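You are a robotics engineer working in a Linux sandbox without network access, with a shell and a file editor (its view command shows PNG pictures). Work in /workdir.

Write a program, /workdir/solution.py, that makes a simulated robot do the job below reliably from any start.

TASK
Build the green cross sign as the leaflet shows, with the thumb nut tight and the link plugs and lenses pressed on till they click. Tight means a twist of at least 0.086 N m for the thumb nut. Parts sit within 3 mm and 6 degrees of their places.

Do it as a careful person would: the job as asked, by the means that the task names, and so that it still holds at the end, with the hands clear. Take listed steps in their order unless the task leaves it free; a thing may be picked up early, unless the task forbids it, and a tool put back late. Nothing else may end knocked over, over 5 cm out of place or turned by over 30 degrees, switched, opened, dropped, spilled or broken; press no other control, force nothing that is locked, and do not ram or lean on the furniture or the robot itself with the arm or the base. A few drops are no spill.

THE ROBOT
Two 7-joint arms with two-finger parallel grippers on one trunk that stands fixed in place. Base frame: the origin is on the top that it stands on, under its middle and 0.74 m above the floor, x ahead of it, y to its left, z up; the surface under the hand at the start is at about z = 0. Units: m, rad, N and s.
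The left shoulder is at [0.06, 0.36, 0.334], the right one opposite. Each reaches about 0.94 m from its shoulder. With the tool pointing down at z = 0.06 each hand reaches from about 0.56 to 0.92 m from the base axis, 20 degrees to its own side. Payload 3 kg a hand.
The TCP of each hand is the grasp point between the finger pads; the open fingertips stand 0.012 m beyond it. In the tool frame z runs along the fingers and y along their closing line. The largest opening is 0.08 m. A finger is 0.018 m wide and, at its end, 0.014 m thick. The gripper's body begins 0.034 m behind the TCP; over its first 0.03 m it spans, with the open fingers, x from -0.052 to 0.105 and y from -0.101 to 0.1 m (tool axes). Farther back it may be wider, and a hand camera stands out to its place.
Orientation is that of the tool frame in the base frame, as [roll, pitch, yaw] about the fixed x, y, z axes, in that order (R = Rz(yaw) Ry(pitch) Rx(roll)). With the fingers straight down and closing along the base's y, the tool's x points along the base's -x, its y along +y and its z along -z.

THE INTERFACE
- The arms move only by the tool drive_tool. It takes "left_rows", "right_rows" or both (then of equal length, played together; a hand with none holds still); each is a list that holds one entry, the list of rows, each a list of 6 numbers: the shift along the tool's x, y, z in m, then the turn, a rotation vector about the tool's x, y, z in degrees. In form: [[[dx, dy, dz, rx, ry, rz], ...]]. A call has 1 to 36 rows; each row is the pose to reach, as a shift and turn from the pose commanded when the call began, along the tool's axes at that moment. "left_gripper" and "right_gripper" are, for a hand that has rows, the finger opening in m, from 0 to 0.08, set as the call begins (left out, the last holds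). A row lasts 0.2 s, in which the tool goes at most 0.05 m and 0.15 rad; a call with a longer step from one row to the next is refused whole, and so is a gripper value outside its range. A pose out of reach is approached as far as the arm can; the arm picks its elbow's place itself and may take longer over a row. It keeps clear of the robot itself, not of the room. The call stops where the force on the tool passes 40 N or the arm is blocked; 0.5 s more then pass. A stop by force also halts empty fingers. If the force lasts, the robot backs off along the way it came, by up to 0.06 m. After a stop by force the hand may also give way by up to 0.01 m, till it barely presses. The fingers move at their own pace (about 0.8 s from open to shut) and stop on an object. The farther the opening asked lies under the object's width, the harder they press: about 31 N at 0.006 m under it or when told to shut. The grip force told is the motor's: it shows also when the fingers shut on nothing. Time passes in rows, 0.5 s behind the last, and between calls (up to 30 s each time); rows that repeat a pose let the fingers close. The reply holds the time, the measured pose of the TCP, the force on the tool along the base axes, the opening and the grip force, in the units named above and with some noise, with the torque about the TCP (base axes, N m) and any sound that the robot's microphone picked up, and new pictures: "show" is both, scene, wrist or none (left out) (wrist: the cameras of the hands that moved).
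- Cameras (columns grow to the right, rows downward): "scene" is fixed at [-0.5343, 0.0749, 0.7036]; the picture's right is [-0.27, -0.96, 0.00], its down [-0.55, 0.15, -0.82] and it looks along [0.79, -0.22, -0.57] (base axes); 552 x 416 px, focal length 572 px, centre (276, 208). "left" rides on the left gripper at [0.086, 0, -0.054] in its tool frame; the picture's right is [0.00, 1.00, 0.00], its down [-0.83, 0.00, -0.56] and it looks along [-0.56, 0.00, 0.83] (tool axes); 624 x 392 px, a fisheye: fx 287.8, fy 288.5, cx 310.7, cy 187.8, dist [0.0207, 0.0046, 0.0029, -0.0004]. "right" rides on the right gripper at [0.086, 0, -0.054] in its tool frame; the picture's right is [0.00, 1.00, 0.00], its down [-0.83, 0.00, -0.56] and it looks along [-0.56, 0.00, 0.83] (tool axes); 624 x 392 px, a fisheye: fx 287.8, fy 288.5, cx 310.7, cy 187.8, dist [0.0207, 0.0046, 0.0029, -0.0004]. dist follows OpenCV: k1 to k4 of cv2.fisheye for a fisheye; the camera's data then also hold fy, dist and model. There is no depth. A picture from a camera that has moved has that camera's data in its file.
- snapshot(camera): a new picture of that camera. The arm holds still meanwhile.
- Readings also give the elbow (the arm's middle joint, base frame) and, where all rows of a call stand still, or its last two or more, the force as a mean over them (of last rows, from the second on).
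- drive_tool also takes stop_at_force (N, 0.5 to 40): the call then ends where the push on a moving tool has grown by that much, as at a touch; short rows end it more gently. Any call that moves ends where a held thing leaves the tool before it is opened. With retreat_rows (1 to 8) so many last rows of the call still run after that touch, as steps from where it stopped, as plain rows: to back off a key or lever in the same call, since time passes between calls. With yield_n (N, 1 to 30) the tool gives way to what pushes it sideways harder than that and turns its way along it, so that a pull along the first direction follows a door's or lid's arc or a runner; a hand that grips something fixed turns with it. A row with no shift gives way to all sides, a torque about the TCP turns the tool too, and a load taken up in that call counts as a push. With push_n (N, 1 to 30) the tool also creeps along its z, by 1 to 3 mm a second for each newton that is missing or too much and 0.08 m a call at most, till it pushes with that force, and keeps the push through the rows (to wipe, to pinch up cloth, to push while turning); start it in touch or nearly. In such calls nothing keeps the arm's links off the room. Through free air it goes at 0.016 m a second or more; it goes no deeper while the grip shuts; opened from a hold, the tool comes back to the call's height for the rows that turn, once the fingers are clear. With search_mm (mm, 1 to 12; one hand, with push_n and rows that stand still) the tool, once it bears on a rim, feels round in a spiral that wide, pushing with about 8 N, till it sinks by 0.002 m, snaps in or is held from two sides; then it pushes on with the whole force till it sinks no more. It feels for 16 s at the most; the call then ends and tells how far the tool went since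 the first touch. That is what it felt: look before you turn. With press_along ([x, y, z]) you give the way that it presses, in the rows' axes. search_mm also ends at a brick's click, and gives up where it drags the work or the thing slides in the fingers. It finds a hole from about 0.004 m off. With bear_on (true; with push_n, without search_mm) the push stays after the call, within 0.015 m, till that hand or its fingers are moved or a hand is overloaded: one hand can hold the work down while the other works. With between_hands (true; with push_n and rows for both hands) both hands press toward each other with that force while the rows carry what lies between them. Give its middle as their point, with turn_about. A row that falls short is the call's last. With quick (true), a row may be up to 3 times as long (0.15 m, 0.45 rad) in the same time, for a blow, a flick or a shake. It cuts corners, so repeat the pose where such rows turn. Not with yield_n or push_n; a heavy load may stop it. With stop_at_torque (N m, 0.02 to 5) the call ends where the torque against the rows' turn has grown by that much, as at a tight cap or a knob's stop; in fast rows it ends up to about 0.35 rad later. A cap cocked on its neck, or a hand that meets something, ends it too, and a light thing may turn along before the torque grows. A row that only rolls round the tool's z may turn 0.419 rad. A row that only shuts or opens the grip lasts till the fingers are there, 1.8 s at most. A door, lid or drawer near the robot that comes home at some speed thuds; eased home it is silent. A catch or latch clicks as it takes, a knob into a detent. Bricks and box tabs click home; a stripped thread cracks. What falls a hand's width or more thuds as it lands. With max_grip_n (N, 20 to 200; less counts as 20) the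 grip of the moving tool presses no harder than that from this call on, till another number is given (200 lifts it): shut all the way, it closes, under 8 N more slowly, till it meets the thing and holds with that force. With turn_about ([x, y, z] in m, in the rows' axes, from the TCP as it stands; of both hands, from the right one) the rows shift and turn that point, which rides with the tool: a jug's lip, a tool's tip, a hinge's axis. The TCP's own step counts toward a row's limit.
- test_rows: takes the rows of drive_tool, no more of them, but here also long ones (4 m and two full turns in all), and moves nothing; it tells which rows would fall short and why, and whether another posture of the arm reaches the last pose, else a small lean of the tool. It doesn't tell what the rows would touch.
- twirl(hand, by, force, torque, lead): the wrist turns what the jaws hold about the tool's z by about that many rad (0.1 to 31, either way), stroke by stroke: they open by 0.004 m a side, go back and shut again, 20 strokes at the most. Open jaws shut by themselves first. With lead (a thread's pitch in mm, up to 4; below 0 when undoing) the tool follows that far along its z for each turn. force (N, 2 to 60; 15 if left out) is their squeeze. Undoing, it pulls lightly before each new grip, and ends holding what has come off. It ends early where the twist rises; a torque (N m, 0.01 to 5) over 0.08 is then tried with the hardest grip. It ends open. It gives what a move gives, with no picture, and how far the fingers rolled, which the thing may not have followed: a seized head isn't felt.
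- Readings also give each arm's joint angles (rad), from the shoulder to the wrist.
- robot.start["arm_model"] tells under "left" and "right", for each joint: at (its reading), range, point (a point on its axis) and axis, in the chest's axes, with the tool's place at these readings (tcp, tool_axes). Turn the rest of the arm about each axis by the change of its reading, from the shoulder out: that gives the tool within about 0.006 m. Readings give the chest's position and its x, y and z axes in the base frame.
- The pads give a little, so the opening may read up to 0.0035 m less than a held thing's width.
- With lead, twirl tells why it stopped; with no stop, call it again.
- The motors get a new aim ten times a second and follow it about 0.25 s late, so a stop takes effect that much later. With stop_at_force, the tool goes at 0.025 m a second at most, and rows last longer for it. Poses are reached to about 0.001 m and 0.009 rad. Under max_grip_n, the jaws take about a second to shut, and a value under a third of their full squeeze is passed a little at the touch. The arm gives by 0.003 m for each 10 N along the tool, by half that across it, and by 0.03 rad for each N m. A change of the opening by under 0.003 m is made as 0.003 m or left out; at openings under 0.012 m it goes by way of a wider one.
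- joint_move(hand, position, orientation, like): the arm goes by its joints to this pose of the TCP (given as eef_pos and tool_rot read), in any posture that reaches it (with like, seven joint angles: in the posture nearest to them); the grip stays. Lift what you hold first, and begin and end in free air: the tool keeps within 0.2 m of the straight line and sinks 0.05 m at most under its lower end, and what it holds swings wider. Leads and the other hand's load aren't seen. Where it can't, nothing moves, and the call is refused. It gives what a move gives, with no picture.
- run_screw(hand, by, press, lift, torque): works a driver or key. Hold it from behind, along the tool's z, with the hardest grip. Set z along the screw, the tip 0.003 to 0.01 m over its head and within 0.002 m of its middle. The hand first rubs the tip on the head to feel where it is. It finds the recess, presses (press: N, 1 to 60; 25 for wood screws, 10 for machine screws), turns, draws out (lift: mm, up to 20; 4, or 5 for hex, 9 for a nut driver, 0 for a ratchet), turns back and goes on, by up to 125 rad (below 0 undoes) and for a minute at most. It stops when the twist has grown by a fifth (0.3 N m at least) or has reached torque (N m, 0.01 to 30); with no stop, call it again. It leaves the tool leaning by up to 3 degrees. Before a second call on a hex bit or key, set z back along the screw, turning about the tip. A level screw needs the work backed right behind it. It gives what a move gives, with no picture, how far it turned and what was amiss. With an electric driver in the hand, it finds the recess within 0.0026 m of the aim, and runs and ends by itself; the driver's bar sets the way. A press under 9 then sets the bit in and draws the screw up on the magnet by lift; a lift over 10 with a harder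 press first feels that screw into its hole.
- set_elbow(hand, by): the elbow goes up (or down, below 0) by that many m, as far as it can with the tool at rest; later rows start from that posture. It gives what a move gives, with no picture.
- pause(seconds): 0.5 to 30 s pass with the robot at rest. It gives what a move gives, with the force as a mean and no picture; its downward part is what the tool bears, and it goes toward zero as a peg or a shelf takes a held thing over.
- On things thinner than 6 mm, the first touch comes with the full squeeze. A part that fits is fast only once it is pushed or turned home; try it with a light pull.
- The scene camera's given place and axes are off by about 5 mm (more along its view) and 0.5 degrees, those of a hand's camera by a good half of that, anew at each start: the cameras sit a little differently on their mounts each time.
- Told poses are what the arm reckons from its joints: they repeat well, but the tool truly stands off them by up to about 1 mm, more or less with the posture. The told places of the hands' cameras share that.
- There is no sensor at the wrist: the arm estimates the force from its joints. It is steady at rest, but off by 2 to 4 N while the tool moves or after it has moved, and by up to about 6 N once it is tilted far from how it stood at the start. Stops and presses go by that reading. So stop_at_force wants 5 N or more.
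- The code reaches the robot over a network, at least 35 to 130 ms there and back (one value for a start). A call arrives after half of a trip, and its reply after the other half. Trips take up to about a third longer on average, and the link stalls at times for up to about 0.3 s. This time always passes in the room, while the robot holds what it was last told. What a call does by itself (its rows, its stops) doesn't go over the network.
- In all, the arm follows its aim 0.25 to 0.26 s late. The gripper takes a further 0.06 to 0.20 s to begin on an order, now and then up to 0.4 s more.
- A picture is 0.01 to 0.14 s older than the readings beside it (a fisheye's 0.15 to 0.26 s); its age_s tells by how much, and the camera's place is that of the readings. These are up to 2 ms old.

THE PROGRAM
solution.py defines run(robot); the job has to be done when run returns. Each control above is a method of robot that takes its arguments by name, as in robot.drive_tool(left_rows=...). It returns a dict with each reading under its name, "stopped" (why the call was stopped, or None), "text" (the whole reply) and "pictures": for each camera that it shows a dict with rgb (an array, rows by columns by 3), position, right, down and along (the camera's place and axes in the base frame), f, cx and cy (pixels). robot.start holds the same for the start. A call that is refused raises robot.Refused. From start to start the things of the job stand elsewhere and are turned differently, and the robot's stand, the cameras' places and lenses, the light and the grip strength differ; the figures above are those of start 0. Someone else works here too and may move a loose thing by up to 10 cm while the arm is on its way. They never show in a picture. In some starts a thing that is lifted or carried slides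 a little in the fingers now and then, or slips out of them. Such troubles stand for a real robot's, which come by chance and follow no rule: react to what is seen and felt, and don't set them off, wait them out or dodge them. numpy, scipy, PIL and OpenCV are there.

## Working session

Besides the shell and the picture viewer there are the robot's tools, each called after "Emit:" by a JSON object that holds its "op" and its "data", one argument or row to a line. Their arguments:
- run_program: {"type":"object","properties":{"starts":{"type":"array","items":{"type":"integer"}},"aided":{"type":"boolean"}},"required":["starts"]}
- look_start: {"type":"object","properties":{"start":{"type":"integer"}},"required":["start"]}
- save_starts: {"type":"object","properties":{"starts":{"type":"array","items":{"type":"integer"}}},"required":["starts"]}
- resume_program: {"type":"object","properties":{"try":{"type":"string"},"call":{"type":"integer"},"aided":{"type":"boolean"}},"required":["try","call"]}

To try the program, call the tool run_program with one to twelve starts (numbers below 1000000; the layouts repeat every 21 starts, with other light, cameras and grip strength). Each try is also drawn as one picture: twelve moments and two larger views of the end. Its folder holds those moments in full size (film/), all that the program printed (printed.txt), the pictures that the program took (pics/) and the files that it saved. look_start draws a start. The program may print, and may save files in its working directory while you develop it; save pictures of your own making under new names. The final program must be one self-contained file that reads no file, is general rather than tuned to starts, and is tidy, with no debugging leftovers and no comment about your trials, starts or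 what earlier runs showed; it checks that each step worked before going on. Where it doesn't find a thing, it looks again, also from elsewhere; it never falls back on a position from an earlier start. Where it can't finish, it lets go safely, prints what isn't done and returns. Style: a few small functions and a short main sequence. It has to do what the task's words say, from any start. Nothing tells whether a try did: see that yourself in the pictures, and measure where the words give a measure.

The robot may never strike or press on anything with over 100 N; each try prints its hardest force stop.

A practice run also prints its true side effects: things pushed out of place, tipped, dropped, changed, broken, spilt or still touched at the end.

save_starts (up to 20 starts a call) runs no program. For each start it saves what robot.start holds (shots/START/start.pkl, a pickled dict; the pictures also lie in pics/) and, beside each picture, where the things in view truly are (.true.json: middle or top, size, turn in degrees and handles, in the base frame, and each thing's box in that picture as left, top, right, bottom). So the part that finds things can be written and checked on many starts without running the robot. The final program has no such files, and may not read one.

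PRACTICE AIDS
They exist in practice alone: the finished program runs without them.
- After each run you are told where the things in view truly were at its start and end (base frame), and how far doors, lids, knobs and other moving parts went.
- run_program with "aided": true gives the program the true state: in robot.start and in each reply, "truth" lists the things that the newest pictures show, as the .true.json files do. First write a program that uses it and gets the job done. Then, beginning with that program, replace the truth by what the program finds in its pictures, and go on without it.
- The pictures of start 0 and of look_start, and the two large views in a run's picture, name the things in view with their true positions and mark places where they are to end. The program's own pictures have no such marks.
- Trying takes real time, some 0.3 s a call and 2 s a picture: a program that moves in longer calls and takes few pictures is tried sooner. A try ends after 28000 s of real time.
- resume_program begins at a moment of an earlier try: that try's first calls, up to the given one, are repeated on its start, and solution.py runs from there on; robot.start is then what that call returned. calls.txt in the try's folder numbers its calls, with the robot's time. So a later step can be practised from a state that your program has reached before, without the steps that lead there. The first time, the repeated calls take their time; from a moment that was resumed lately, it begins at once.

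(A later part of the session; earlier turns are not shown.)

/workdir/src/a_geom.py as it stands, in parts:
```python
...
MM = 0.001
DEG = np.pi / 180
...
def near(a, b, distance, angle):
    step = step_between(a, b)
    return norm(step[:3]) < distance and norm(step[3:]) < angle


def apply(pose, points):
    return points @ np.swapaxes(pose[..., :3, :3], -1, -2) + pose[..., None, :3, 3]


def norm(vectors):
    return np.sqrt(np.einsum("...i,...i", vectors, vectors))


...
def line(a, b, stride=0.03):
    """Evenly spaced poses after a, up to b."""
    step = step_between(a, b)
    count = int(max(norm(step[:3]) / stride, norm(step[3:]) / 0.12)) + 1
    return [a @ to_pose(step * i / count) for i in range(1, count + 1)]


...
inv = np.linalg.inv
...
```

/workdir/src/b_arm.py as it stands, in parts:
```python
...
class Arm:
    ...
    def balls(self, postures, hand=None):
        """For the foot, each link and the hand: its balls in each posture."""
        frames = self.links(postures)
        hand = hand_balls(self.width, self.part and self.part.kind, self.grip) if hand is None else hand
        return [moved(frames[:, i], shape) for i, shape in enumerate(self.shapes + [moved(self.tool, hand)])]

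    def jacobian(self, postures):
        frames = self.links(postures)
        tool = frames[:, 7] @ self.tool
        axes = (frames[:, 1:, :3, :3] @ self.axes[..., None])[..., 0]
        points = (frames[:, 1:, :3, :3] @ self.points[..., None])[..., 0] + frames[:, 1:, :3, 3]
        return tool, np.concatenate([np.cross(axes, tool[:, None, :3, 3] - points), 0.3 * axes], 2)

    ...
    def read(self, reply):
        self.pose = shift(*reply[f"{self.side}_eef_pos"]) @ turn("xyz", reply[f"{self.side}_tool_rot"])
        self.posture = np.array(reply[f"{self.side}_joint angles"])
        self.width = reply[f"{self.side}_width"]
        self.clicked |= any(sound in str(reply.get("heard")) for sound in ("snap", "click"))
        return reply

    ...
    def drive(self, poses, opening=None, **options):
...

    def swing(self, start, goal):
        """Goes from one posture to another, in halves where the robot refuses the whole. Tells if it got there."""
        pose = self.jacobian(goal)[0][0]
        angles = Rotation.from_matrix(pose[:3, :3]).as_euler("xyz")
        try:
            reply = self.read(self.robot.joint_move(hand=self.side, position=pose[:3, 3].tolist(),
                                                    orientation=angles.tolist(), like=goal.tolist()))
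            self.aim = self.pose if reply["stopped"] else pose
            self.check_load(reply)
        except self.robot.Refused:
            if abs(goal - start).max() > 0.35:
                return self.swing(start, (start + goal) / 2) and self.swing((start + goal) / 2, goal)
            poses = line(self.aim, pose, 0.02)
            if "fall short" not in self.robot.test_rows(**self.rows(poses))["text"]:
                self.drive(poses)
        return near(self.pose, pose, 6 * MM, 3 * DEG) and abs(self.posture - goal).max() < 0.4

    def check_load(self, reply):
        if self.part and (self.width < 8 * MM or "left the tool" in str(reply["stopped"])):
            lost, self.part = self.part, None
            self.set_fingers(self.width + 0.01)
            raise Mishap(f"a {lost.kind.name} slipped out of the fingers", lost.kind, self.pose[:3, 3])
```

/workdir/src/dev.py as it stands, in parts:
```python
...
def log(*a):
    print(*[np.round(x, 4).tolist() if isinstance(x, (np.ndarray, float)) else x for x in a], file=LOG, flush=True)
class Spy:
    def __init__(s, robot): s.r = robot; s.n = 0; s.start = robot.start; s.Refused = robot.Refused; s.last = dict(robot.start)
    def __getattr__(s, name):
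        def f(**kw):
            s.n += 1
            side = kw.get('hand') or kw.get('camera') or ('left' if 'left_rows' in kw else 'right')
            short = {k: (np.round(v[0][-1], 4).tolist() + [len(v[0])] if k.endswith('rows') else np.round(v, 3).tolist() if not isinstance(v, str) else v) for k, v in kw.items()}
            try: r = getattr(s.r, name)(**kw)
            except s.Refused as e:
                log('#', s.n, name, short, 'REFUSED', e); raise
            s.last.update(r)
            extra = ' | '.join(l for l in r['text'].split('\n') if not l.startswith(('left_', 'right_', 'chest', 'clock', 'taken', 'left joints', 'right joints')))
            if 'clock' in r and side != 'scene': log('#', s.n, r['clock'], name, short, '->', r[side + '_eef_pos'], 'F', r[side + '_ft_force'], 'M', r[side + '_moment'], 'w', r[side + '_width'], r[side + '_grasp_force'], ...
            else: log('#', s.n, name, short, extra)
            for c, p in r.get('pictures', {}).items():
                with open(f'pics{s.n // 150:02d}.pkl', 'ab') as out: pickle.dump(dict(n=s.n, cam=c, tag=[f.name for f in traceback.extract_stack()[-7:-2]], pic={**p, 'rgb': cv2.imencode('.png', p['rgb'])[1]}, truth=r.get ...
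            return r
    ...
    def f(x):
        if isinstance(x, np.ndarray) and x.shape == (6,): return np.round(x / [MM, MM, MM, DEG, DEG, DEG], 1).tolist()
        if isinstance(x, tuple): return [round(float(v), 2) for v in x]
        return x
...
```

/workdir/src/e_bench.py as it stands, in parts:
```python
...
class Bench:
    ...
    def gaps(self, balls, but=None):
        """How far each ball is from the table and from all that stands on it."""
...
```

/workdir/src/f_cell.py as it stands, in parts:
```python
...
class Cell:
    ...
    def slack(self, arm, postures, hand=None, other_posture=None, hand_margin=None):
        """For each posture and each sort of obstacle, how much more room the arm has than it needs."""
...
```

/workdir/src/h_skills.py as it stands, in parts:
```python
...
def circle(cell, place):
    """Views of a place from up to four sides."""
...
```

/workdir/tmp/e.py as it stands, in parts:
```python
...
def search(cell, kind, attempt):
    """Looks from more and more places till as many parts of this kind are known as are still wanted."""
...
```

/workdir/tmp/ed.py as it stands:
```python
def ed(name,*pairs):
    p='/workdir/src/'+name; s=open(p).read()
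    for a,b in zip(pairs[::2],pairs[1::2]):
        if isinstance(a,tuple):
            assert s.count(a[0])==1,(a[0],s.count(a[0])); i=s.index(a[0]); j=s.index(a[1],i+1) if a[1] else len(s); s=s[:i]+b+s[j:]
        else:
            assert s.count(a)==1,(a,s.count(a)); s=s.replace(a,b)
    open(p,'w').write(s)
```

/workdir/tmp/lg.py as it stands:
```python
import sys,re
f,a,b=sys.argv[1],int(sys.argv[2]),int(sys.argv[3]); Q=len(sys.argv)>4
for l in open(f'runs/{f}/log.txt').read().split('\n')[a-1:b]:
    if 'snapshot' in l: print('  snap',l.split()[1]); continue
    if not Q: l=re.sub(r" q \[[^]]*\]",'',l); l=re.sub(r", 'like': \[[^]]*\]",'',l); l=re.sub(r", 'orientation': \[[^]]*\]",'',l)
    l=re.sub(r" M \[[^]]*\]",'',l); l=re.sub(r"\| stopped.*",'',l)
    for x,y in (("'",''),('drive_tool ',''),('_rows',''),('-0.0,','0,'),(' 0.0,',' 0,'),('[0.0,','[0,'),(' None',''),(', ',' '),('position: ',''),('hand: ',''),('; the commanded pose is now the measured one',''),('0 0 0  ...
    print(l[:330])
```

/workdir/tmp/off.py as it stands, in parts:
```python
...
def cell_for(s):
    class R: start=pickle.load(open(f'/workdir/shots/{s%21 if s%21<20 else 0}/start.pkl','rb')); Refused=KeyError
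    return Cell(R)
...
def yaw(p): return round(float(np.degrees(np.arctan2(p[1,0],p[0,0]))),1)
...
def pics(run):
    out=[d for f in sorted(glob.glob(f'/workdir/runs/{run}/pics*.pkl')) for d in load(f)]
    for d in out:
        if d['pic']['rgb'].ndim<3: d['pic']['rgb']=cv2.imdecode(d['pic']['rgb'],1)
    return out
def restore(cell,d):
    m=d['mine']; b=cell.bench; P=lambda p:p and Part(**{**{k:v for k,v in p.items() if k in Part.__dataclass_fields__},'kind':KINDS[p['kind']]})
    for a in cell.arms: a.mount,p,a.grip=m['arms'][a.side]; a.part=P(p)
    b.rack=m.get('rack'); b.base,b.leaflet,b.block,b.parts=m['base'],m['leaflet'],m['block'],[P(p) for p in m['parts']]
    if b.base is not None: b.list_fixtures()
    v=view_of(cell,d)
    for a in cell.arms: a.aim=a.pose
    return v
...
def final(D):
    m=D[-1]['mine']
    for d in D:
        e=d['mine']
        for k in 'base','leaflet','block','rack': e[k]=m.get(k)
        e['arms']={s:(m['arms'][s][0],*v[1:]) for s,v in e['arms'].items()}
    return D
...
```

```bash
cd /workdir && sed -n '447p' runs/021_start17/log.txt | cut -c300-900; cat > tmp/x.py <<'E'
from off import *
D=final(pics('021_start17')); c=cell_for(17)
d=[d for d in D if d['n']<=373][-1]; restore(c,d); a=c.left; c.right.posture=c.rests[c.right]; a.width=.024
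print(a.limits.T)
np.set_printoptions(precision=3,suppress=True,linewidth=200)
q0=np.array([-0.084,-0.463,0.038,1.899,0.021,1.707,-0.047]); g=np.array([1.488,0.197,-0.425,2.692,2.71,-0.164,-0.877]); s=np.array([0.621,-0.098,-0.244,2.403,0.747,0.942,-0.641])
def self_gap(Q):
    L=a.balls(Q); f=np.concatenate(L[4:6],1)[:,:-3]; h=L[7]
    return (norm(h[:,:,None,:3]-f[:,None,:,:3])-h[:,:,None,3]-f[:,None,:,3]).min((1,2))
for name,Q in ('plan',np.linspace(q0,g,11)),('stop',np.array([q0+(s-q0)*t for t in (.6,.8,1,1.1,1.2,1.3,1.5)])),('2nd',np.linspace([0.639,-0.426,0.202,2.737,1.827,0.122,-0.771],[0.426,0.32,0.518,2.539,2.679,-0.357,-1.054],8)):
    print(name); print(np.c_[a.jacobian(Q)[0][:,:3,3],c.slack(a,Q,hand_margin=0),self_gap(Q)])
print(c.bench.leaflet[:3,3],yaw(c.bench.leaflet))
E
OMP_NUM_THREADS=1 python3 tmp/x.py
```

```text
942, -0.641] stopped (left hand): the force on the tool passed its limit at 836 N (the readings are from after the stop); the commanded pose is now the measured one stops so far: 1, the hardest at 836 N | stopped (left hand): the force on the tool passed its limit at 836 N (the readings are from after the stop); the commanded pose is now the measured one
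[[-2.86234 -1.72788 -2.86234  0.10472 -2.86234 -0.57596 -3.64774]
 [ 2.86234  1.72788  2.86234  3.03687  2.86234  3.12414  2.07694]]
plan
[[ 0.45   0.371  0.58   0.454  0.153  0.537  0.199  0.406  0.534  0.015  0.059  0.32   0.058]
 [ 0.49   0.274  0.541  0.442  0.17   0.535  0.2    0.352  0.571  0.033  0.056  0.266  0.054]
 [ 0.512  0.184  0.511  0.437  0.183  0.53   0.2    0.303  0.62   0.053  0.051  0.227  0.051]
 [ 0.523  0.109  0.48   0.437  0.193  0.52   0.199  0.251  0.68   0.074  0.054  0.178  0.048]
 [ 0.526  0.051  0.439  0.436  0.198  0.504  0.197  0.191  0.752  0.095  0.064  0.118  0.045]
 [ 0.519  0.013  0.382  0.405  0.198  0.458  0.193  0.126  0.836  0.114  0.08   0.059  0.043]
 [ 0.497 -0.003  0.311  0.359  0.193  0.398  0.188  0.069  0.931  0.13   0.091  0.033  0.041]
 [ 0.457  0.005  0.232  0.3    0.183  0.345  0.18   0.044  1.038  0.143  0.105  0.033  0.04 ]
 [ 0.399  0.038  0.159  0.224  0.169  0.304  0.171  0.051  1.156  0.148  0.122  0.034  0.039]
 [ 0.328  0.093  0.104  0.15   0.152  0.28   0.131  0.065  1.286  0.139  0.141  0.039  0.039]
 [ 0.25   0.162  0.075  0.058  0.116  0.274  0.096  0.11   1.428  0.123  0.16   0.052  0.04 ]]
stop
[[ 0.506  0.19   0.397  0.375  0.199  0.516  0.189  0.197  0.53   0.076  0.052  0.115  0.044]
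 [ 0.496  0.142  0.334  0.347  0.206  0.496  0.184  0.126  0.536  0.097  0.061  0.048  0.042]
 [ 0.474  0.109  0.269  0.311  0.209  0.454  0.179  0.056  0.545  0.117  0.077 -0.016  0.04 ]
 [ 0.46   0.099  0.236  0.289  0.209  0.431  0.176  0.021  0.551  0.126  0.086 -0.041  0.039]
 [ 0.444  0.094  0.203  0.266  0.207  0.409  0.173 -0.008  0.557  0.134  0.098 -0.045  0.039]
 [ 0.426  0.094  0.171  0.241  0.204  0.389  0.169 -0.025  0.565  0.142  0.105 -0.045  0.039]
 [ 0.386  0.112  0.112  0.188  0.196  0.358  0.161 -0.029  0.582  0.153  0.121 -0.028  0.04 ]]
2nd
[[0.4   0.086 0.302 0.267 0.181 0.353 0.153 0.108 0.884 0.031 0.043 0.048 0.039]
 [0.4   0.094 0.264 0.25  0.169 0.337 0.155 0.088 0.961 0.055 0.061 0.037 0.039]
 [0.393 0.103 0.225 0.225 0.163 0.322 0.158 0.073 1.039 0.08  0.078 0.036 0.039]
 [0.379 0.114 0.187 0.197 0.163 0.309 0.16  0.067 1.12  0.107 0.093 0.038 0.04 ]
 [0.358 0.125 0.151 0.167 0.17  0.298 0.161 0.064 1.204 0.134 0.108 0.029 0.04 ]
 [0.33  0.135 0.119 0.137 0.182 0.289 0.159 0.065 1.29  0.162 0.121 0.033 0.041]
 [0.295 0.143 0.091 0.108 0.166 0.281 0.143 0.072 1.378 0.19  0.132 0.042 0.041]
 [0.256 0.149 0.071 0.083 0.148 0.276 0.126 0.081 1.468 0.218 0.141 0.047 0.042]]
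[0.53  0.026 0.133] -45.1
```

```bash
cd /workdir && cat > tmp/x.py <<'E'
from off import *
D=final(pics('021_start17')); c=cell_for(17); last=None
for d in D:
    for t in d['truth'] or []:
        if 'leaflet' in t['name'] and (k:=(t['centre'],t['yaw'],t['tilt']))!=last: print(d['n'],t); last=k
d=[d for d in D if d['n']<=373][-1]; restore(c,d); a=c.left; c.right.posture=c.rests[c.right]; a.width=.024
np.set_printoptions(precision=3,suppress=True,linewidth=200)
for q in [0.471,-0.075,0.424,2.646,2.22,-0.105,-0.888],[0.52,-0.016,0.412,2.641,2.206,-0.15,-0.803]:
    q=np.array(q); T=a.jacobian(q)[0][0]; print(T[:3])
    for i,L in enumerate(a.balls(q)):
        g=c.bench.gaps(L)[0]; print(i,round(g.min(),3),L[0][g.argmin()],apply(inv(T),L[0][g.argmin()][None,:3]),apply(inv(c.bench.leaflet),L[0][g.argmin()][None,:3]))
E
OMP_NUM_THREADS=1 python3 tmp/x.py; ls runs/021_start17 runs/021_start17/film; grep -n -E "^ *37[0-6]" runs/021_start17/calls.txt | cut -c1-250
```

```text
6 {'name': 'sign leaflet', 'centre': [0.545, 0.04, 0.133], 'size': [0.42, 0.193, 0.265], 'yaw': -45.0, 'tilt': 0, 'foot_top_z': [0.0, 0.265]}
398 {'name': 'sign leaflet', 'centre': [0.528, 0.023, 0.133], 'size': [0.42, 0.193, 0.265], 'yaw': -42.0, 'tilt': 0, 'foot_top_z': [0.0, 0.265]}
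[[-0.855 -0.348  0.386  0.373]
 [-0.473  0.827 -0.303  0.117]
 [-0.213 -0.442 -0.871  0.176]]
0 -0.061 [0.06  0.36  0.014 0.075] [[ 0.187  0.381 -0.053]] [[-0.569 -0.024 -0.151]]
1 0.174 [0.046 0.333 0.234 0.06 ] [[ 0.165  0.266 -0.242]] [[-0.559 -0.159  0.025]]
2 0.274 [0.092 0.422 0.334 0.06 ] [[ 0.062  0.28  -0.339]] [[-0.59  -0.127  0.159]]
3 0.535 [0.058 0.381 0.59  0.055] [[ 0.056  0.144 -0.562]] [[-0.585 -0.3    0.355]]
4 0.496 [0.195 0.182 0.552 0.056] [[ 0.042 -0.051 -0.416]] [[-0.347 -0.32   0.299]]
5 0.171 [0.34  0.085 0.41  0.05 ] [[-0.006 -0.119 -0.207]] [[-0.176 -0.219  0.194]]
6 0.082 [0.321 0.158 0.293 0.048] [[ 0.    -0.    -0.135]] [[-0.242 -0.128  0.112]]
7 0.035 [0.375 0.139 0.157 0.001] [[-0.008  0.025  0.011]] [[-0.189 -0.038  0.006]]
[[-0.844 -0.41   0.346  0.359]
 [-0.504  0.825 -0.254  0.118]
 [-0.181 -0.389 -0.903  0.157]]
0 -0.061 [0.06  0.36  0.014 0.075] [[ 0.157  0.378 -0.035]] [[-0.569 -0.024 -0.151]]
1 0.174 [0.045 0.334 0.234 0.06 ] [[ 0.143  0.277 -0.233]] [[-0.561 -0.16   0.025]]
2 0.274 [0.095 0.421 0.334 0.06 ] [[ 0.039  0.289 -0.328]] [[-0.587 -0.126  0.16 ]]
3 0.535 [0.072 0.374 0.59  0.055] [[ 0.035  0.16  -0.555]] [[-0.57  -0.296  0.357]]
4 0.484 [0.199 0.17  0.54  0.056] [[ 0.039 -0.041 -0.415]] [[-0.336 -0.318  0.287]]
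5 0.169 [0.333 0.071 0.39  0.05 ] [[ 0.004 -0.119 -0.207]] [[-0.171 -0.222  0.169]]
6 0.083 [0.312 0.153 0.279 0.048] [[ 0.    -0.    -0.135]] [[-0.244 -0.129  0.095]]
7 0.035 [0.359 0.14  0.139 0.001] [[-0.008  0.025  0.011]] [[-0.202 -0.038 -0.014]]
runs/021_start17:
calls.txt
film
film.png
log.txt
pics
pics00.pkl
pics01.pkl
pics02.pkl
pics03.pkl
pics04.pkl
pics05.pkl
pics06.pkl
printed.txt
solution.py

runs/021_start17/film:
00_0s.png
01_38s.png
02_87s.png
03_128s.png
04_299s.png
05_414s.png
06_519s.png
07_716s.png
08_986s.png
09_1285s.png
10_1428s.png
11_1664s.png
370:370 716.4 s joint_move
371:371 717.3 s drive_tool
372:372 720.2 s joint_move
373:373 722.7 s joint_move
374:374 724.2 s joint_move
375:375 725.4 s joint_move
376:376 731.4 s joint_move
```

```bash
cd /workdir && cat > tmp/jm.py <<'E'
from off import *
import re,ast
np.set_printoptions(precision=2,suppress=True,linewidth=200)
rows=[]
for f in [r for a in sys.argv[1:] for r in sorted(glob.glob(f'runs/{a}_*'))]:
    c=cell_for(int(f.split('start')[1])); q={}
    for i,l in enumerate(open(f+'/log.txt'),1):
        if not l.startswith('#'): continue
        side='left' if "left" in l[:70] else 'right'; a=getattr(c,side)
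        m=re.search(r" q (\[[^]]*\])",l); now=np.array(eval(m[1])) if m else None
        if 'joint_move' in l and side in q:
            like=np.array(eval(re.search(r"'like': (\[[^]]*\])",l)[1]))
            P=a.jacobian(np.linspace(q[side],like,30))[0][:,:3,3]; u=P[-1]-P[0]; t=((P-P[0])@u/(u@u+1e-9)).clip(0,1)
            dev=norm(P-P[0]-t[:,None]*u).max(); sink=min(P[0,2],P[-1,2])-P[:,2].min()
            res='ref' if now is None else 'stop' if 'stopped' in l else 'other' if abs(now-like).max()>.3 else 'ok'
            rows.append((res,dev,sink,f[5:],i,like,now,l))
        if now is not None: q[side]=now
ok=[r for r in rows if r[0]=='ok']; print(len(rows),'ok',len(ok),'max dev',np.sort([r[1] for r in ok])[-8:],'sink',np.sort([r[2] for r in ok])[-5:])
for res in 'other','stop','ref':
    R=[r for r in rows if r[0]==res]; print(res,len(R),'explained',sum(r[1]>.19 or r[2]>.04 for r in R))
    for r in R:
        if not(r[1]>.19 or r[2]>.04): print('  ',round(r[1],2),round(r[2],2),*r[3:6],None if r[6] is None else r[6]-r[5],r[7].split('REFUSED')[-1][:70].strip() if res=='ref' else '')
E
OMP_NUM_THREADS=1 python3 tmp/jm.py 016 018 021 | cut -c1-230 | head -70
```

```text
2637 ok 2414 max dev [0.35 0.36 0.36 0.36 0.4  0.4  0.41 0.41] sink [0.11 0.11 0.11 0.14 0.14]
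other 6 explained 0
   0.01 0.0 016_start2 558 [-0.06  0.02  0.47  2.37 -1.8  -0.46  1.13] [ 0.38 -0.   -0.38  0.    0.02 -0.01 -0.02] 
   0.0 0.0 016_start21 295 [ 0.78 -0.01  0.19  2.62  2.13  0.57 -2.59] [ 0.57  0.   -0.57 -0.    0.01 -0.01 -0.  ] 
   0.0 0.0 016_start21 320 [ 1.63 -0.01 -1.36  2.69  0.42  0.63 -1.05] [-0.4   0.01  0.4  -0.    0.01  0.01 -0.01] 
   0.0 0.0 016_start21 383 [ 0.78 -0.01  0.19  2.62  2.14  0.58 -2.6 ] [ 0.58  0.   -0.58 -0.   -0.   -0.01  0.  ] 
   0.0 0.0 016_start7 285 [ 0.77 -0.01  0.19  2.63  2.14  0.59 -2.6 ] [ 0.58  0.   -0.58 -0.    0.   -0.   -0.  ] 
   0.0 0.0 016_start7 310 [ 1.6   0.   -1.33  2.68  0.42  0.64 -1.05] [-0.42  0.    0.42  0.    0.   -0.   -0.  ] 
stop 17 explained 4
   0.03 0.0 016_start22 334 [ 0.77 -0.01  0.19  2.63  2.15  0.6  -2.62] [ 0.11  0.15 -0.   -0.13 -0.9   0.13  0.23] 
   0.01 0.0 016_start3 402 [ 1.02  0.09  0.24  2.19  0.27  0.68 -0.74] [ 0.3   0.43 -0.39 -0.29 -0.27 -0.01  1.86] 
   0.0 0.0 016_start3 506 [-0.24  0.19  1.04  2.54 -0.95  0.56 -1.73] [-0.02  0.02 -0.01  0.01  0.05 -0.05 -0.2 ] 
   0.01 0.0 016_start3 817 [ 0.31 -0.02  0.09  2.28 -0.17  1.09 -0.55] [-0.38  0.01  0.43 -0.06 -0.02  0.08 -0.15] 
   0.01 0.0 016_start3 867 [0.26 0.   0.06 2.25 0.09 1.14 0.27] [ 0.21 -0.01 -0.17 -0.02  0.    0.02 -0.08] 
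   0.01 0.0 018_start11 93 [ 0.75  0.51  0.13  1.98  0.09  0.85 -2.13] [ 0.05  0.03  0.08 -0.02 -0.14  0.03 -0.33] 
   0.0 0.0 018_start8 78 [ 1.06  0.53 -0.01  1.99  0.03  0.62 -1.32] [-0.03 -0.    0.03  0.   -0.03 -0.    0.02] 
   0.04 0.0 021_start17 449 [ 0.43  0.32  0.52  2.54  2.68 -0.36 -1.05] [ 0.04 -0.4  -0.09  0.11 -0.46  0.25  0.17] 
   0.01 0.0 021_start17 450 [ 0.43  0.32  0.52  2.54  2.68 -0.36 -1.05] [ 0.09 -0.34 -0.11  0.1  -0.47  0.21  0.25] 
   0.01 0.0 021_start18 423 [ 1.01  0.66 -0.02  1.79  0.04  0.7  -2.18] [ 0.02 -0.01 -0.02  0.03  0.03 -0.01  0.58] 
   0.04 0.02 021_start18 680 [ 1.38  0.48 -0.61  2.2  -0.16  1.27  1.54] [ 0.4   0.11 -0.42  0.3   0.57 -0.53  0.17] 
   0.07 0.0 021_start6 56 [-1.06  0.56  1.4   2.74 -1.13  0.62 -2.57] [0.   0.   0.   0.   0.   0.   0.01] 
   0.01 0.0 021_start8 352 [ 1.04  0.34 -0.09  2.38  0.07  0.43  0.11] [ 0.31  0.04  0.06 -0.03 -0.04 -0.01 -2.48] 
ref 200 explained 16
   0.07 0.02 016_start2 416 [ 0.78 -0.01  0.19  2.62  2.13  0.58 -2.59] None it found no way there; nothing moved
   0.01 0.0 016_start2 451 [-0.89  0.43  1.55  2.92 -0.93  0.7  -1.48] None it found no way there; nothing moved
   0.0 0.0 016_start2 452 [-1.01  0.46  1.54  2.86 -0.99  0.64 -1.22] None it found no way there; nothing moved
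   0.01 0.0 016_start2 454 [-0.89  0.43  1.55  2.92 -0.93  0.7  -1.48] None it found no way there; nothing moved
   0.0 0.0 016_start2 455 [-0.96  0.69  1.52  2.87 -1.13  0.89 -1.25] None it found no way there; nothing moved
   0.06 0.01 016_start2 476 [ 0.67 -0.17  0.37  2.68  1.57  0.56 -1.94] None it found no way there; nothing moved
   0.06 0.0 016_start2 554 [-0.06  0.02  0.47  2.37 -1.8  -0.46  1.13] None it found no way there; nothing moved
   0.02 0.0 016_start2 556 [-0.06  0.02  0.47  2.37 -1.8  -0.46  1.13] None it found no way there; nothing moved
   0.03 0.0 016_start2 560 [-0.36  0.54  0.66  2.51 -2.14 -0.25  0.99] None it found no way there; nothing moved
   0.12 0.02 016_start21 313 [ 1.99 -0.06 -1.73  2.71  0.75  0.78 -1.13] None it found no way there; nothing moved
   0.06 0.01 016_start21 314 [ 0.64  0.18 -0.3   2.6  -0.52  0.16 -0.85] None it found no way there; nothing moved
   0.05 0.0 016_start21 317 [ 1.99 -0.06 -1.73  2.71  0.75  0.78 -1.13] None it found no way there; nothing moved
   0.01 0.0 016_start21 319 [ 1.99 -0.06 -1.73  2.71  0.75  0.78 -1.13] None it found no way there; nothing moved
   0.02 0.0 016_start21 434 [-1.02  1.04  1.25  2.65 -2.48 -0.03  0.89] None it found no way there; nothing moved
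   0.03 0.03 016_start21 514 [-1.02  1.02  1.25  2.65 -2.48 -0.04  0.9 ] None it found no way there; nothing moved
   0.01 0.0 016_start21 516 [-1.02  1.02  1.25  2.65 -2.48 -0.04  0.9 ] None it found no way there; nothing moved
   0.01 0.0 016_start21 624 [ 0.43  0.27 -0.18  2.27 -0.01  1.44 -0.5 ] None it found no way there; nothing moved
   0.11 0.01 016_start22 359 [ 0.78 -0.01  0.19  2.62  2.14  0.58 -2.59] None it found no way there; nothing moved
   0.03 0.0 016_start22 428 [ 1.29  0.54 -0.2   1.95  0.17  0.67  1.77] None it found no way there; nothing moved
   0.09 0.0 016_start22 451 [ 1.52  0.28 -0.04  2.54  0.03  0.32 -2.42] None it found no way there; nothing moved
   0.02 0.0 016_start22 453 [ 1.52  0.28 -0.04  2.54  0.03  0.32 -2.42] None it found no way there; nothing moved
   0.01 0.0 016_start22 455 [ 1.52  0.28 -0.04  2.54  0.03  0.32 -2.42] None it found no way there; nothing moved
   0.0 0.0 016_start22 457 [ 1.52  0.28 -0.04  2.54  0.03  0.32 -2.42] None it found no way there; nothing moved
   0.08 0.0 016_start22 502 [ 0.14 -0.04  0.42  2.35 -1.89 -0.41  1.36] None it found no way there; nothing moved
   0.03 0.0 016_start22 504 [ 0.14 -0.04  0.42  2.35 -1.89 -0.41  1.36] None it found no way there; nothing moved
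   0.01 0.0 016_start22 506 [ 0.14 -0.04  0.42  2.35 -1.89 -0.41  1.36] None it found no way there; nothing moved
   0.02 0.0 016_start22 510 [-0.46  0.5   0.85  2.5  -2.19 -0.22  1.13] None it found no way there; nothing moved
   0.04 0.0 016_start22 564 [-1.69  0.07  1.96  2.75 -0.41  1.04 -1.51] None it found no way there; nothing moved
   0.02 0.0 016_start22 565 [ 0.09  0.18 -0.01  2.5  -0.06  1.3  -1.  ] None it found no way there; nothing moved
   0.04 0.0 016_start26 341 [-1.05  0.6   1.42  2.7  -1.11  0.67 -2.59] None it found no way there; nothing moved
   0.01 0.0 016_start26 342 [-1.15  0.71  1.35  2.73 -1.68  0.21 -1.76] None it found no way there; nothing moved
   0.02 0.0 016_start26 402 [ 0.78 -0.01  0.19  2.63  2.14  0.59 -2.6 ] None it found no way there; nothing moved
   0.02 0.0 016_start26 656 [-1.99  0.94  1.5   2.88 -0.96  1.12 -2.1 ] None it found no way there; nothing moved
   0.01 0.0 016_start26 658 [-1.99  0.94  1.5   2.88 -0.96  1.12 -2.1 ] None it found no way there; nothing moved
   0.0 0.0 016_start26 660 [-1.99  0.94  1.5   2.88 -0.96  1.12 -2.1 ] None it found no way there; nothing moved
   0.03 0.02 016_start3 269 [ 0.08  0.26  0.59  2.53 -1.82  0.08  1.24] None it found no way there; nothing moved
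   0.1 0.0 016_start3 461 [ 1.45  0.35  0.06  2.42 -0.05  0.38 -1.67] None it found no way there; nothing moved
   0.03 0.0 016_start3 463 [ 1.45  0.35  0.06  2.42 -0.05  0.38 -1.67] None it found no way there; nothing moved
   0.01 0.0 016_start3 465 [ 1.45  0.35  0.06  2.42 -0.05  0.38 -1.67] None it found no way there; nothing moved
   0.04 0.0 016_start3 607 [-1.72  0.06  1.97  2.74 -0.4   1.02 -3.03] None it found no way there; nothing moved
   0.02 0.0 016_start3 608 [ 0.01  0.13  0.04  2.47 -0.04  1.27 -2.09] None it found no way there; nothing moved
   0.12 0.0 016_start7 222 [ 1.22  0.59 -0.06  1.9   0.07  0.66 -1.24] None it found no way there; nothing moved
   0.04 0.0 016_start7 223 [ 1.95  0.5  -1.07  1.99 -0.93  0.08 -1.23] None it found no way there; nothing moved
   0.12 0.03 016_start7 303 [ 1.98 -0.06 -1.73  2.71  0.75  0.79 -1.13] None it found no way there; nothing moved
   0.07 0.01 016_start7 304 [ 0.63  0.2  -0.3   2.6  -0.53  0.18 -0.85] None it found no way there; nothing moved
   0.05 0.0 016_start7 307 [ 1.98 -0.06 -1.73  2.71  0.75  0.79 -1.13] None it found no way there; nothing moved
   0.01 0.0 016_start7 309 [ 1.98 -0.06 -1.73  2.71  0.75  0.79 -1.13] None it found no way there; nothing moved
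```

```bash
cd /workdir && cat > tmp/jm.py <<'E'
from off import *
import re,ast
np.set_printoptions(precision=2,suppress=True,linewidth=200)
rows=[]
for f in [r for a in sys.argv[1:] for r in sorted(glob.glob(f'runs/{a}_*'))]:
    c=cell_for(int(f.split('start')[1])); q={}; t=0; prev=''
    for i,l in enumerate(open(f+'/log.txt'),1):
        if not l.startswith('#'): continue
        side='left' if "left" in l[:70] else 'right'; a=getattr(c,side)
        m=re.search(r" q (\[[^]]*\])",l); now=np.array(eval(m[1])) if m else None
        if 'joint_move' in l and side in q and now is not None:
            like=np.array(eval(re.search(r"'like': (\[[^]]*\])",l)[1]))
            P=a.jacobian(np.linspace(q[side],like,30))[0][:,:3,3]; u=P[-1]-P[0]; s=((P-P[0])@u/(u@u+1e-9)).clip(0,1)
            dev=norm(P-P[0]-s[:,None]*u).max(); sink=min(P[0,2],P[-1,2])-P[:,2].min()
            if 'stopped' not in l: rows.append((dev,sink,abs(now-q[side]).max(),norm(np.diff(P,axis=0)).sum(),float(l.split()[2])-t,'joint_move' in prev and 'REFUSED' not in prev,f[5:],i))
        if now is not None: q[side]=now; t=float(l.split()[2])
        prev=l
A=np.array([r[:6] for r in rows],float)
im=np.full((600,900,3),255,np.uint8)
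for dev,sink,span,L,dt,chain in A:
    if chain or dev>.2 or sink>.05: cv2.circle(im,(int(span*150),600-int(dt*50)),3,(0,0,255) if dev>.2 else (0,160,0) if sink>.05 else (0,0,0),-1 if chain else 1)
cv2.imwrite('tmp/a.png',im); print(len(A),(A[:,0]>.2).sum(),(A[:,1]>.05).sum())
E
OMP_NUM_THREADS=1 python3 tmp/jm.py 016 018 021
```

```text
2420 100 59
```

View /workdir/tmp/a.png

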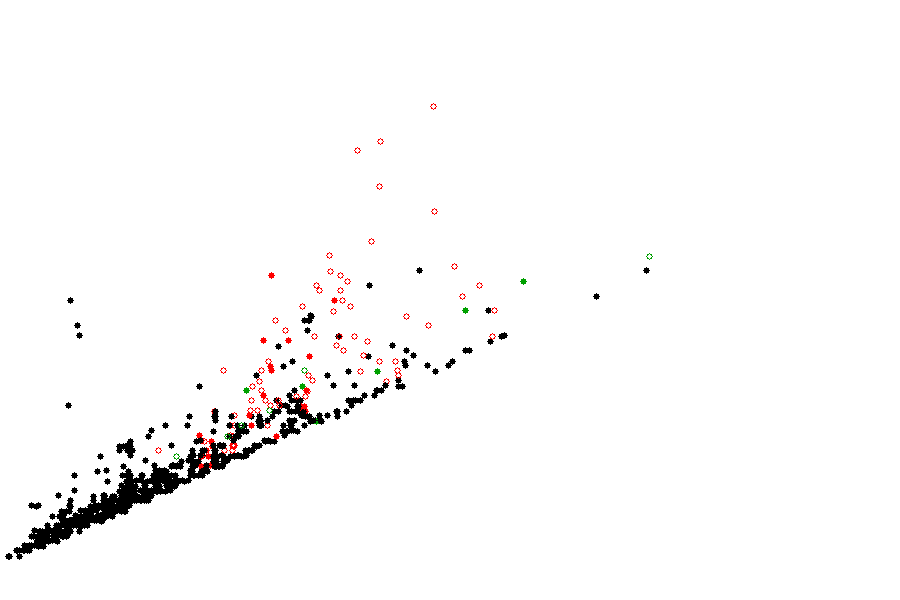

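```bash
cd /workdir && cat >> tmp/jm.py <<'E'
C=A[A[:,5]>0]
im=np.full((600,900,3),255,np.uint8)
for dev,sink,span,L,dt,chain in C:
    if span>.6: cv2.circle(im,(int(L/span*900),600-int((dt-.75)/span*200)),3,(0,0,255) if dev>.2 else (0,160,0) if sink>.05 else (0,0,0),-1)
cv2.imwrite('tmp/a.png',im)
for r in rows:
    if r[5] and r[4]>1.3+max(1.4*r[2],3.6*r[3])*1.1: print(np.array(r[:5]),r[6:])
E
OMP_NUM_THREADS=1 python3 tmp/jm.py 016 018 021 | head -50
```

```text
2420 100 59
[0.01 0.   0.39 0.17 2.1 ] ('016_start2', 55)
[0.06 0.   1.14 0.44 3.1 ] ('016_start21', 239)
[0.02 0.   0.53 0.13 5.3 ] ('016_start21', 312)
[0.03 0.   2.06 0.25 5.6 ] ('016_start21', 535)
[0.04 0.02 1.71 0.1  4.5 ] ('016_start21', 627)
[0.03 0.   2.08 0.25 5.7 ] ('016_start22', 530)
[0.   0.   0.26 0.1  1.9 ] ('016_start26', 238)
[0.03 0.   0.82 0.25 2.7 ] ('016_start26', 254)
[0.09 0.08 1.64 0.33 4.2 ] ('016_start26', 505)
[0.03 0.   2.06 0.25 5.6 ] ('016_start26', 522)
[0.08 0.04 1.1  0.2  3.5 ] ('016_start3', 272)
[0.02 0.   2.07 0.2  5.7 ] ('016_start3', 368)
[0.04 0.   2.26 0.2  5.3 ] ('016_start3', 735)
[0.02 0.   0.52 0.12 5.5 ] ('016_start7', 302)
[0.05 0.03 1.89 0.21 4.7 ] ('016_start7', 345)
[0.06 0.   1.54 0.23 3.7 ] ('016_start7', 535)
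[0.04 0.   0.67 0.36 2.9 ] ('016_start7', 641)
[0.01 0.   0.97 0.16 2.8 ] ('018_start10', 55)
[ 0.01  0.    0.32  0.16 13.7 ] ('018_start11', 96)
[0.   0.   0.8  0.13 3.  ] ('018_start12', 344)
[0.26 0.1  1.81 0.88 6.5 ] ('018_start12', 408)
[0.01 0.   2.03 0.19 5.6 ] ('018_start12', 476)
[0.   0.   0.71 0.08 2.6 ] ('018_start13', 152)
[0.26 0.1  1.76 0.87 5.2 ] ('018_start13', 496)
[0.02 0.   2.8  0.17 6.6 ] ('018_start13', 759)
[0.03 0.03 1.86 0.08 5.1 ] ('018_start14', 285)
[0.   0.   0.21 0.14 1.9 ] ('018_start15', 163)
[0.04 0.   1.95 0.32 4.8 ] ('018_start18', 335)
[0.04 0.   2.46 0.29 6.3 ] ('018_start18', 388)
[0.   0.   0.25 0.11 1.9 ] ('021_start14', 469)
[0.01 0.   0.47 0.15 6.  ] ('021_start17', 452)
[0.02 0.   2.05 0.2  5.4 ] ('021_start17', 905)
[0.01 0.   0.46 0.11 3.9 ] ('021_start17', 961)
[0.33 0.09 2.23 1.01 6.  ] ('021_start18', 302)
[0.33 0.14 1.92 0.98 5.2 ] ('021_start18', 545)
[0.06 0.01 1.33 0.37 4.3 ] ('021_start18', 978)
```

View /workdir/tmp/a.png

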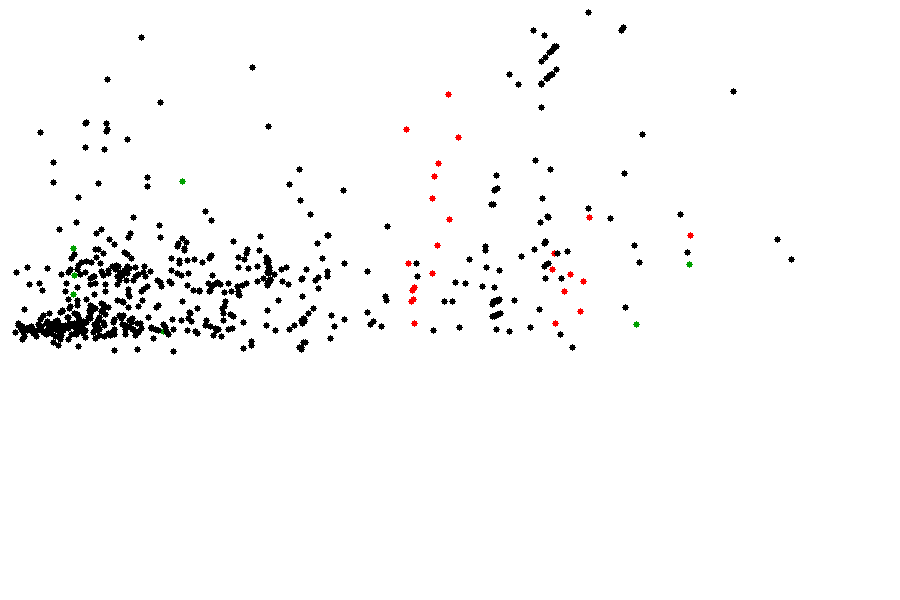

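```bash
cd /workdir/tmp && cat > e.py <<'E'
from ed import ed
ed('b_arm.py',('    def swing(self','    def check_load'),'''    def joint_move(self, pose, posture):
        """Tells whether the robot took the order."""
        with suppress(self.robot.Refused):
            angles = Rotation.from_matrix(pose[:3, :3]).as_euler("xyz")
            reply = self.read(self.robot.joint_move(hand=self.side, position=pose[:3, 3].tolist(),
                                                    orientation=angles.tolist(), like=posture.tolist()))
            self.aim = self.pose if reply["stopped"] else pose
            self.check_load(reply)
            return True

    def swing(self, start, goal):
        """Goes from one posture to another and tells if it got there.

        It goes in pieces that are nearly straight, since for a wide arc the robot picks a way of its own.
        """
        first, middle, pose = self.jacobian(np.linspace(start, goal, 3))[0]
        if norm((first + pose - 2 * middle)[:3, 3]) > 0.06 or not self.joint_move(pose, goal):
            if abs(goal - start).max() > 0.3:
                return self.swing(start, (start + goal) / 2) and self.swing((start + goal) / 2, goal)
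            poses = line(self.aim, pose, 0.02)
            if "fall short" not in self.robot.test_rows(**self.rows(poses))["text"]:
                self.drive(poses)
        return near(self.pose, pose, 6 * MM, 3 * DEG) and abs(self.posture - goal).max() < 0.4

''')
ed('dev.py',"s.n += 1\n","s.n += 1; cpu = round(time.process_time() - s.t, 1)\n","s.n = 0;","s.n = 0; s.t = time.process_time();",
"            s.last.update(r)\n","            s.last.update(r); s.t = time.process_time()\n","r['stopped'], extra)","r['stopped'], extra, f'cpu{cpu}' * (cpu > 0))")
E
python3 e.py; cd ..; python3 tmp/lg.py 021_start8 450 478
```

```text
# 379 753.7 {right: [still 1] right_gripper: 0.047} -> [0.3584 -0.0471 0.0272] F [2.0 2.3 -0.5] w 0.0469 0.0 
# 380 754.7 {right: [-0.0006 0 -0.027 0 0 0 2]} -> [0.3577 -0.0477 0.0542] F [0.9 1.7 0.3] w 0.0469 0.2 
# 381 755.7 {right: [0 0 -0.03 0 0 0 2]} -> [0.3571 -0.0469 0.0843] F [0 1.6 -2.1] w 0.0469 0.0 
# 382 759.2 {right: [still 1] right_gripper: 0.051} -> [0.3572 -0.0467 0.0841] F [-0.1 1.7 -2.0] w 0.0512 0.0 
# 383 760.2 joint_move {right [0.358 -0.048 0.083]} -> [0.3581 -0.0473 0.0827] F [-0.9 2.1 -1.4] w 0.0512 0.0 
# 384 761.0 {right: [still 1]} -> [0.3582 -0.0474 0.0827] F [-0.9 2.2 -1.4] w 0.0512 0.1 
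  snap 385
>> seen link plug [-0.5 0 -0.4 0 0 -0.0] 0.8637 25.6
# 386 763.4 {right: [-0.0004 0.0005 0.03 0 0 -0.0197 7] stop_at_force: 7} -> [0.3593 -0.0473 0.0529] F [-0.3 0.7 0.4] w 0.0512 0.1 
# 387 765.4 {right: [0 0 0.027 0 0 0 7] stop_at_force: 7} -> [0.3596 -0.0475 0.0257] F [-1.3 0.8 -1.7] w 0.0512 0.1 
# 388 767.1 {right: [still 1] right_gripper: 0.0} -> [0.3591 -0.0477 0.0257] F [-0.9 0.4 -1.3] w 0.036 41.1 
# 389 767.9 {right: [still 1]} -> [0.3591 -0.0477 0.0257] F [-0.9 0.4 -1.2] w 0.036 41.1 
  snap 390
# 391 769.0 {right: [0 0 -0.027 0 0 0 2]} -> [0.3589 -0.0473 0.053] F [-0.2 2.8 -1.0] w 0.036 41.3 
# 392 770.2 {right: [0 0 -0.03 0 0 0 3]} -> [0.3589 -0.0476 0.0827] F [1.1 0.6 -0.8] w 0.036 40.8 
# 393 771.0 {right: [still 1]} -> [0.359 -0.0474 0.0826] F [1.2 0.6 -0.8] w 0.036 40.5 
  snap 394
>> grip link plug [-0.2 0 -0.2 0 0.4 0.0] [0.51 0.0]
# 395 773.2 joint_move {right [0.358 -0.048 0.082]} -> [0.3589 -0.0473 0.0826] F [0.7 1.1 -0.2] w 0.036 41.1 
# 396 774.0 {right: [still 1]} -> [0.3589 -0.0474 0.0825] F [0.7 1.2 -0.2] w 0.036 41.0 
  snap 397
>> grip link plug [0 0 0.4 0 0.3 0.0] [0.51 0.0]
# 398 775.9 {right: [0 0 0.0296 0.003 -0.3069 -0.0027 6] stop_at_force: 7} -> [0.3584 -0.0474 0.053] F [0.3 1.4 -0.5] w 0.036 41.1 
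# 399 779.3 {right: [0.0003 0.0001 0.027 0 0 0 14] stop_at_force: 7} -> [0.3587 -0.0475 0.0258] F [0.5 0.2 -1.1] w 0.036 40.7 
>> laid 0.0005 0
# 400 780.3 {right: [still 1] right_gripper: 0.047} -> [0.3586 -0.0476 0.0256] F [0.5 0.2 -1.0] w 0.0469 0.1 
# 401 781.3 {right: [-0.0003 -0.0001 -0.027 0 0 0 2]} -> [0.358 -0.0478 0.0529] F [1.0 0.5 -0.8] w 0.0469 0.0 
# 402 782.3 {right: [0 0 -0.03 0 0 0 2]} -> [0.3577 -0.0478 0.0826] F [1.6 1.6 -1.6] w 0.0469 0.1 
# 403 785.6 {right: [still 1] right_gripper: 0.051} -> [0.3578 -0.0475 0.0824] F [1.4 1.3 -1.4] w 0.0512 0.0 
```

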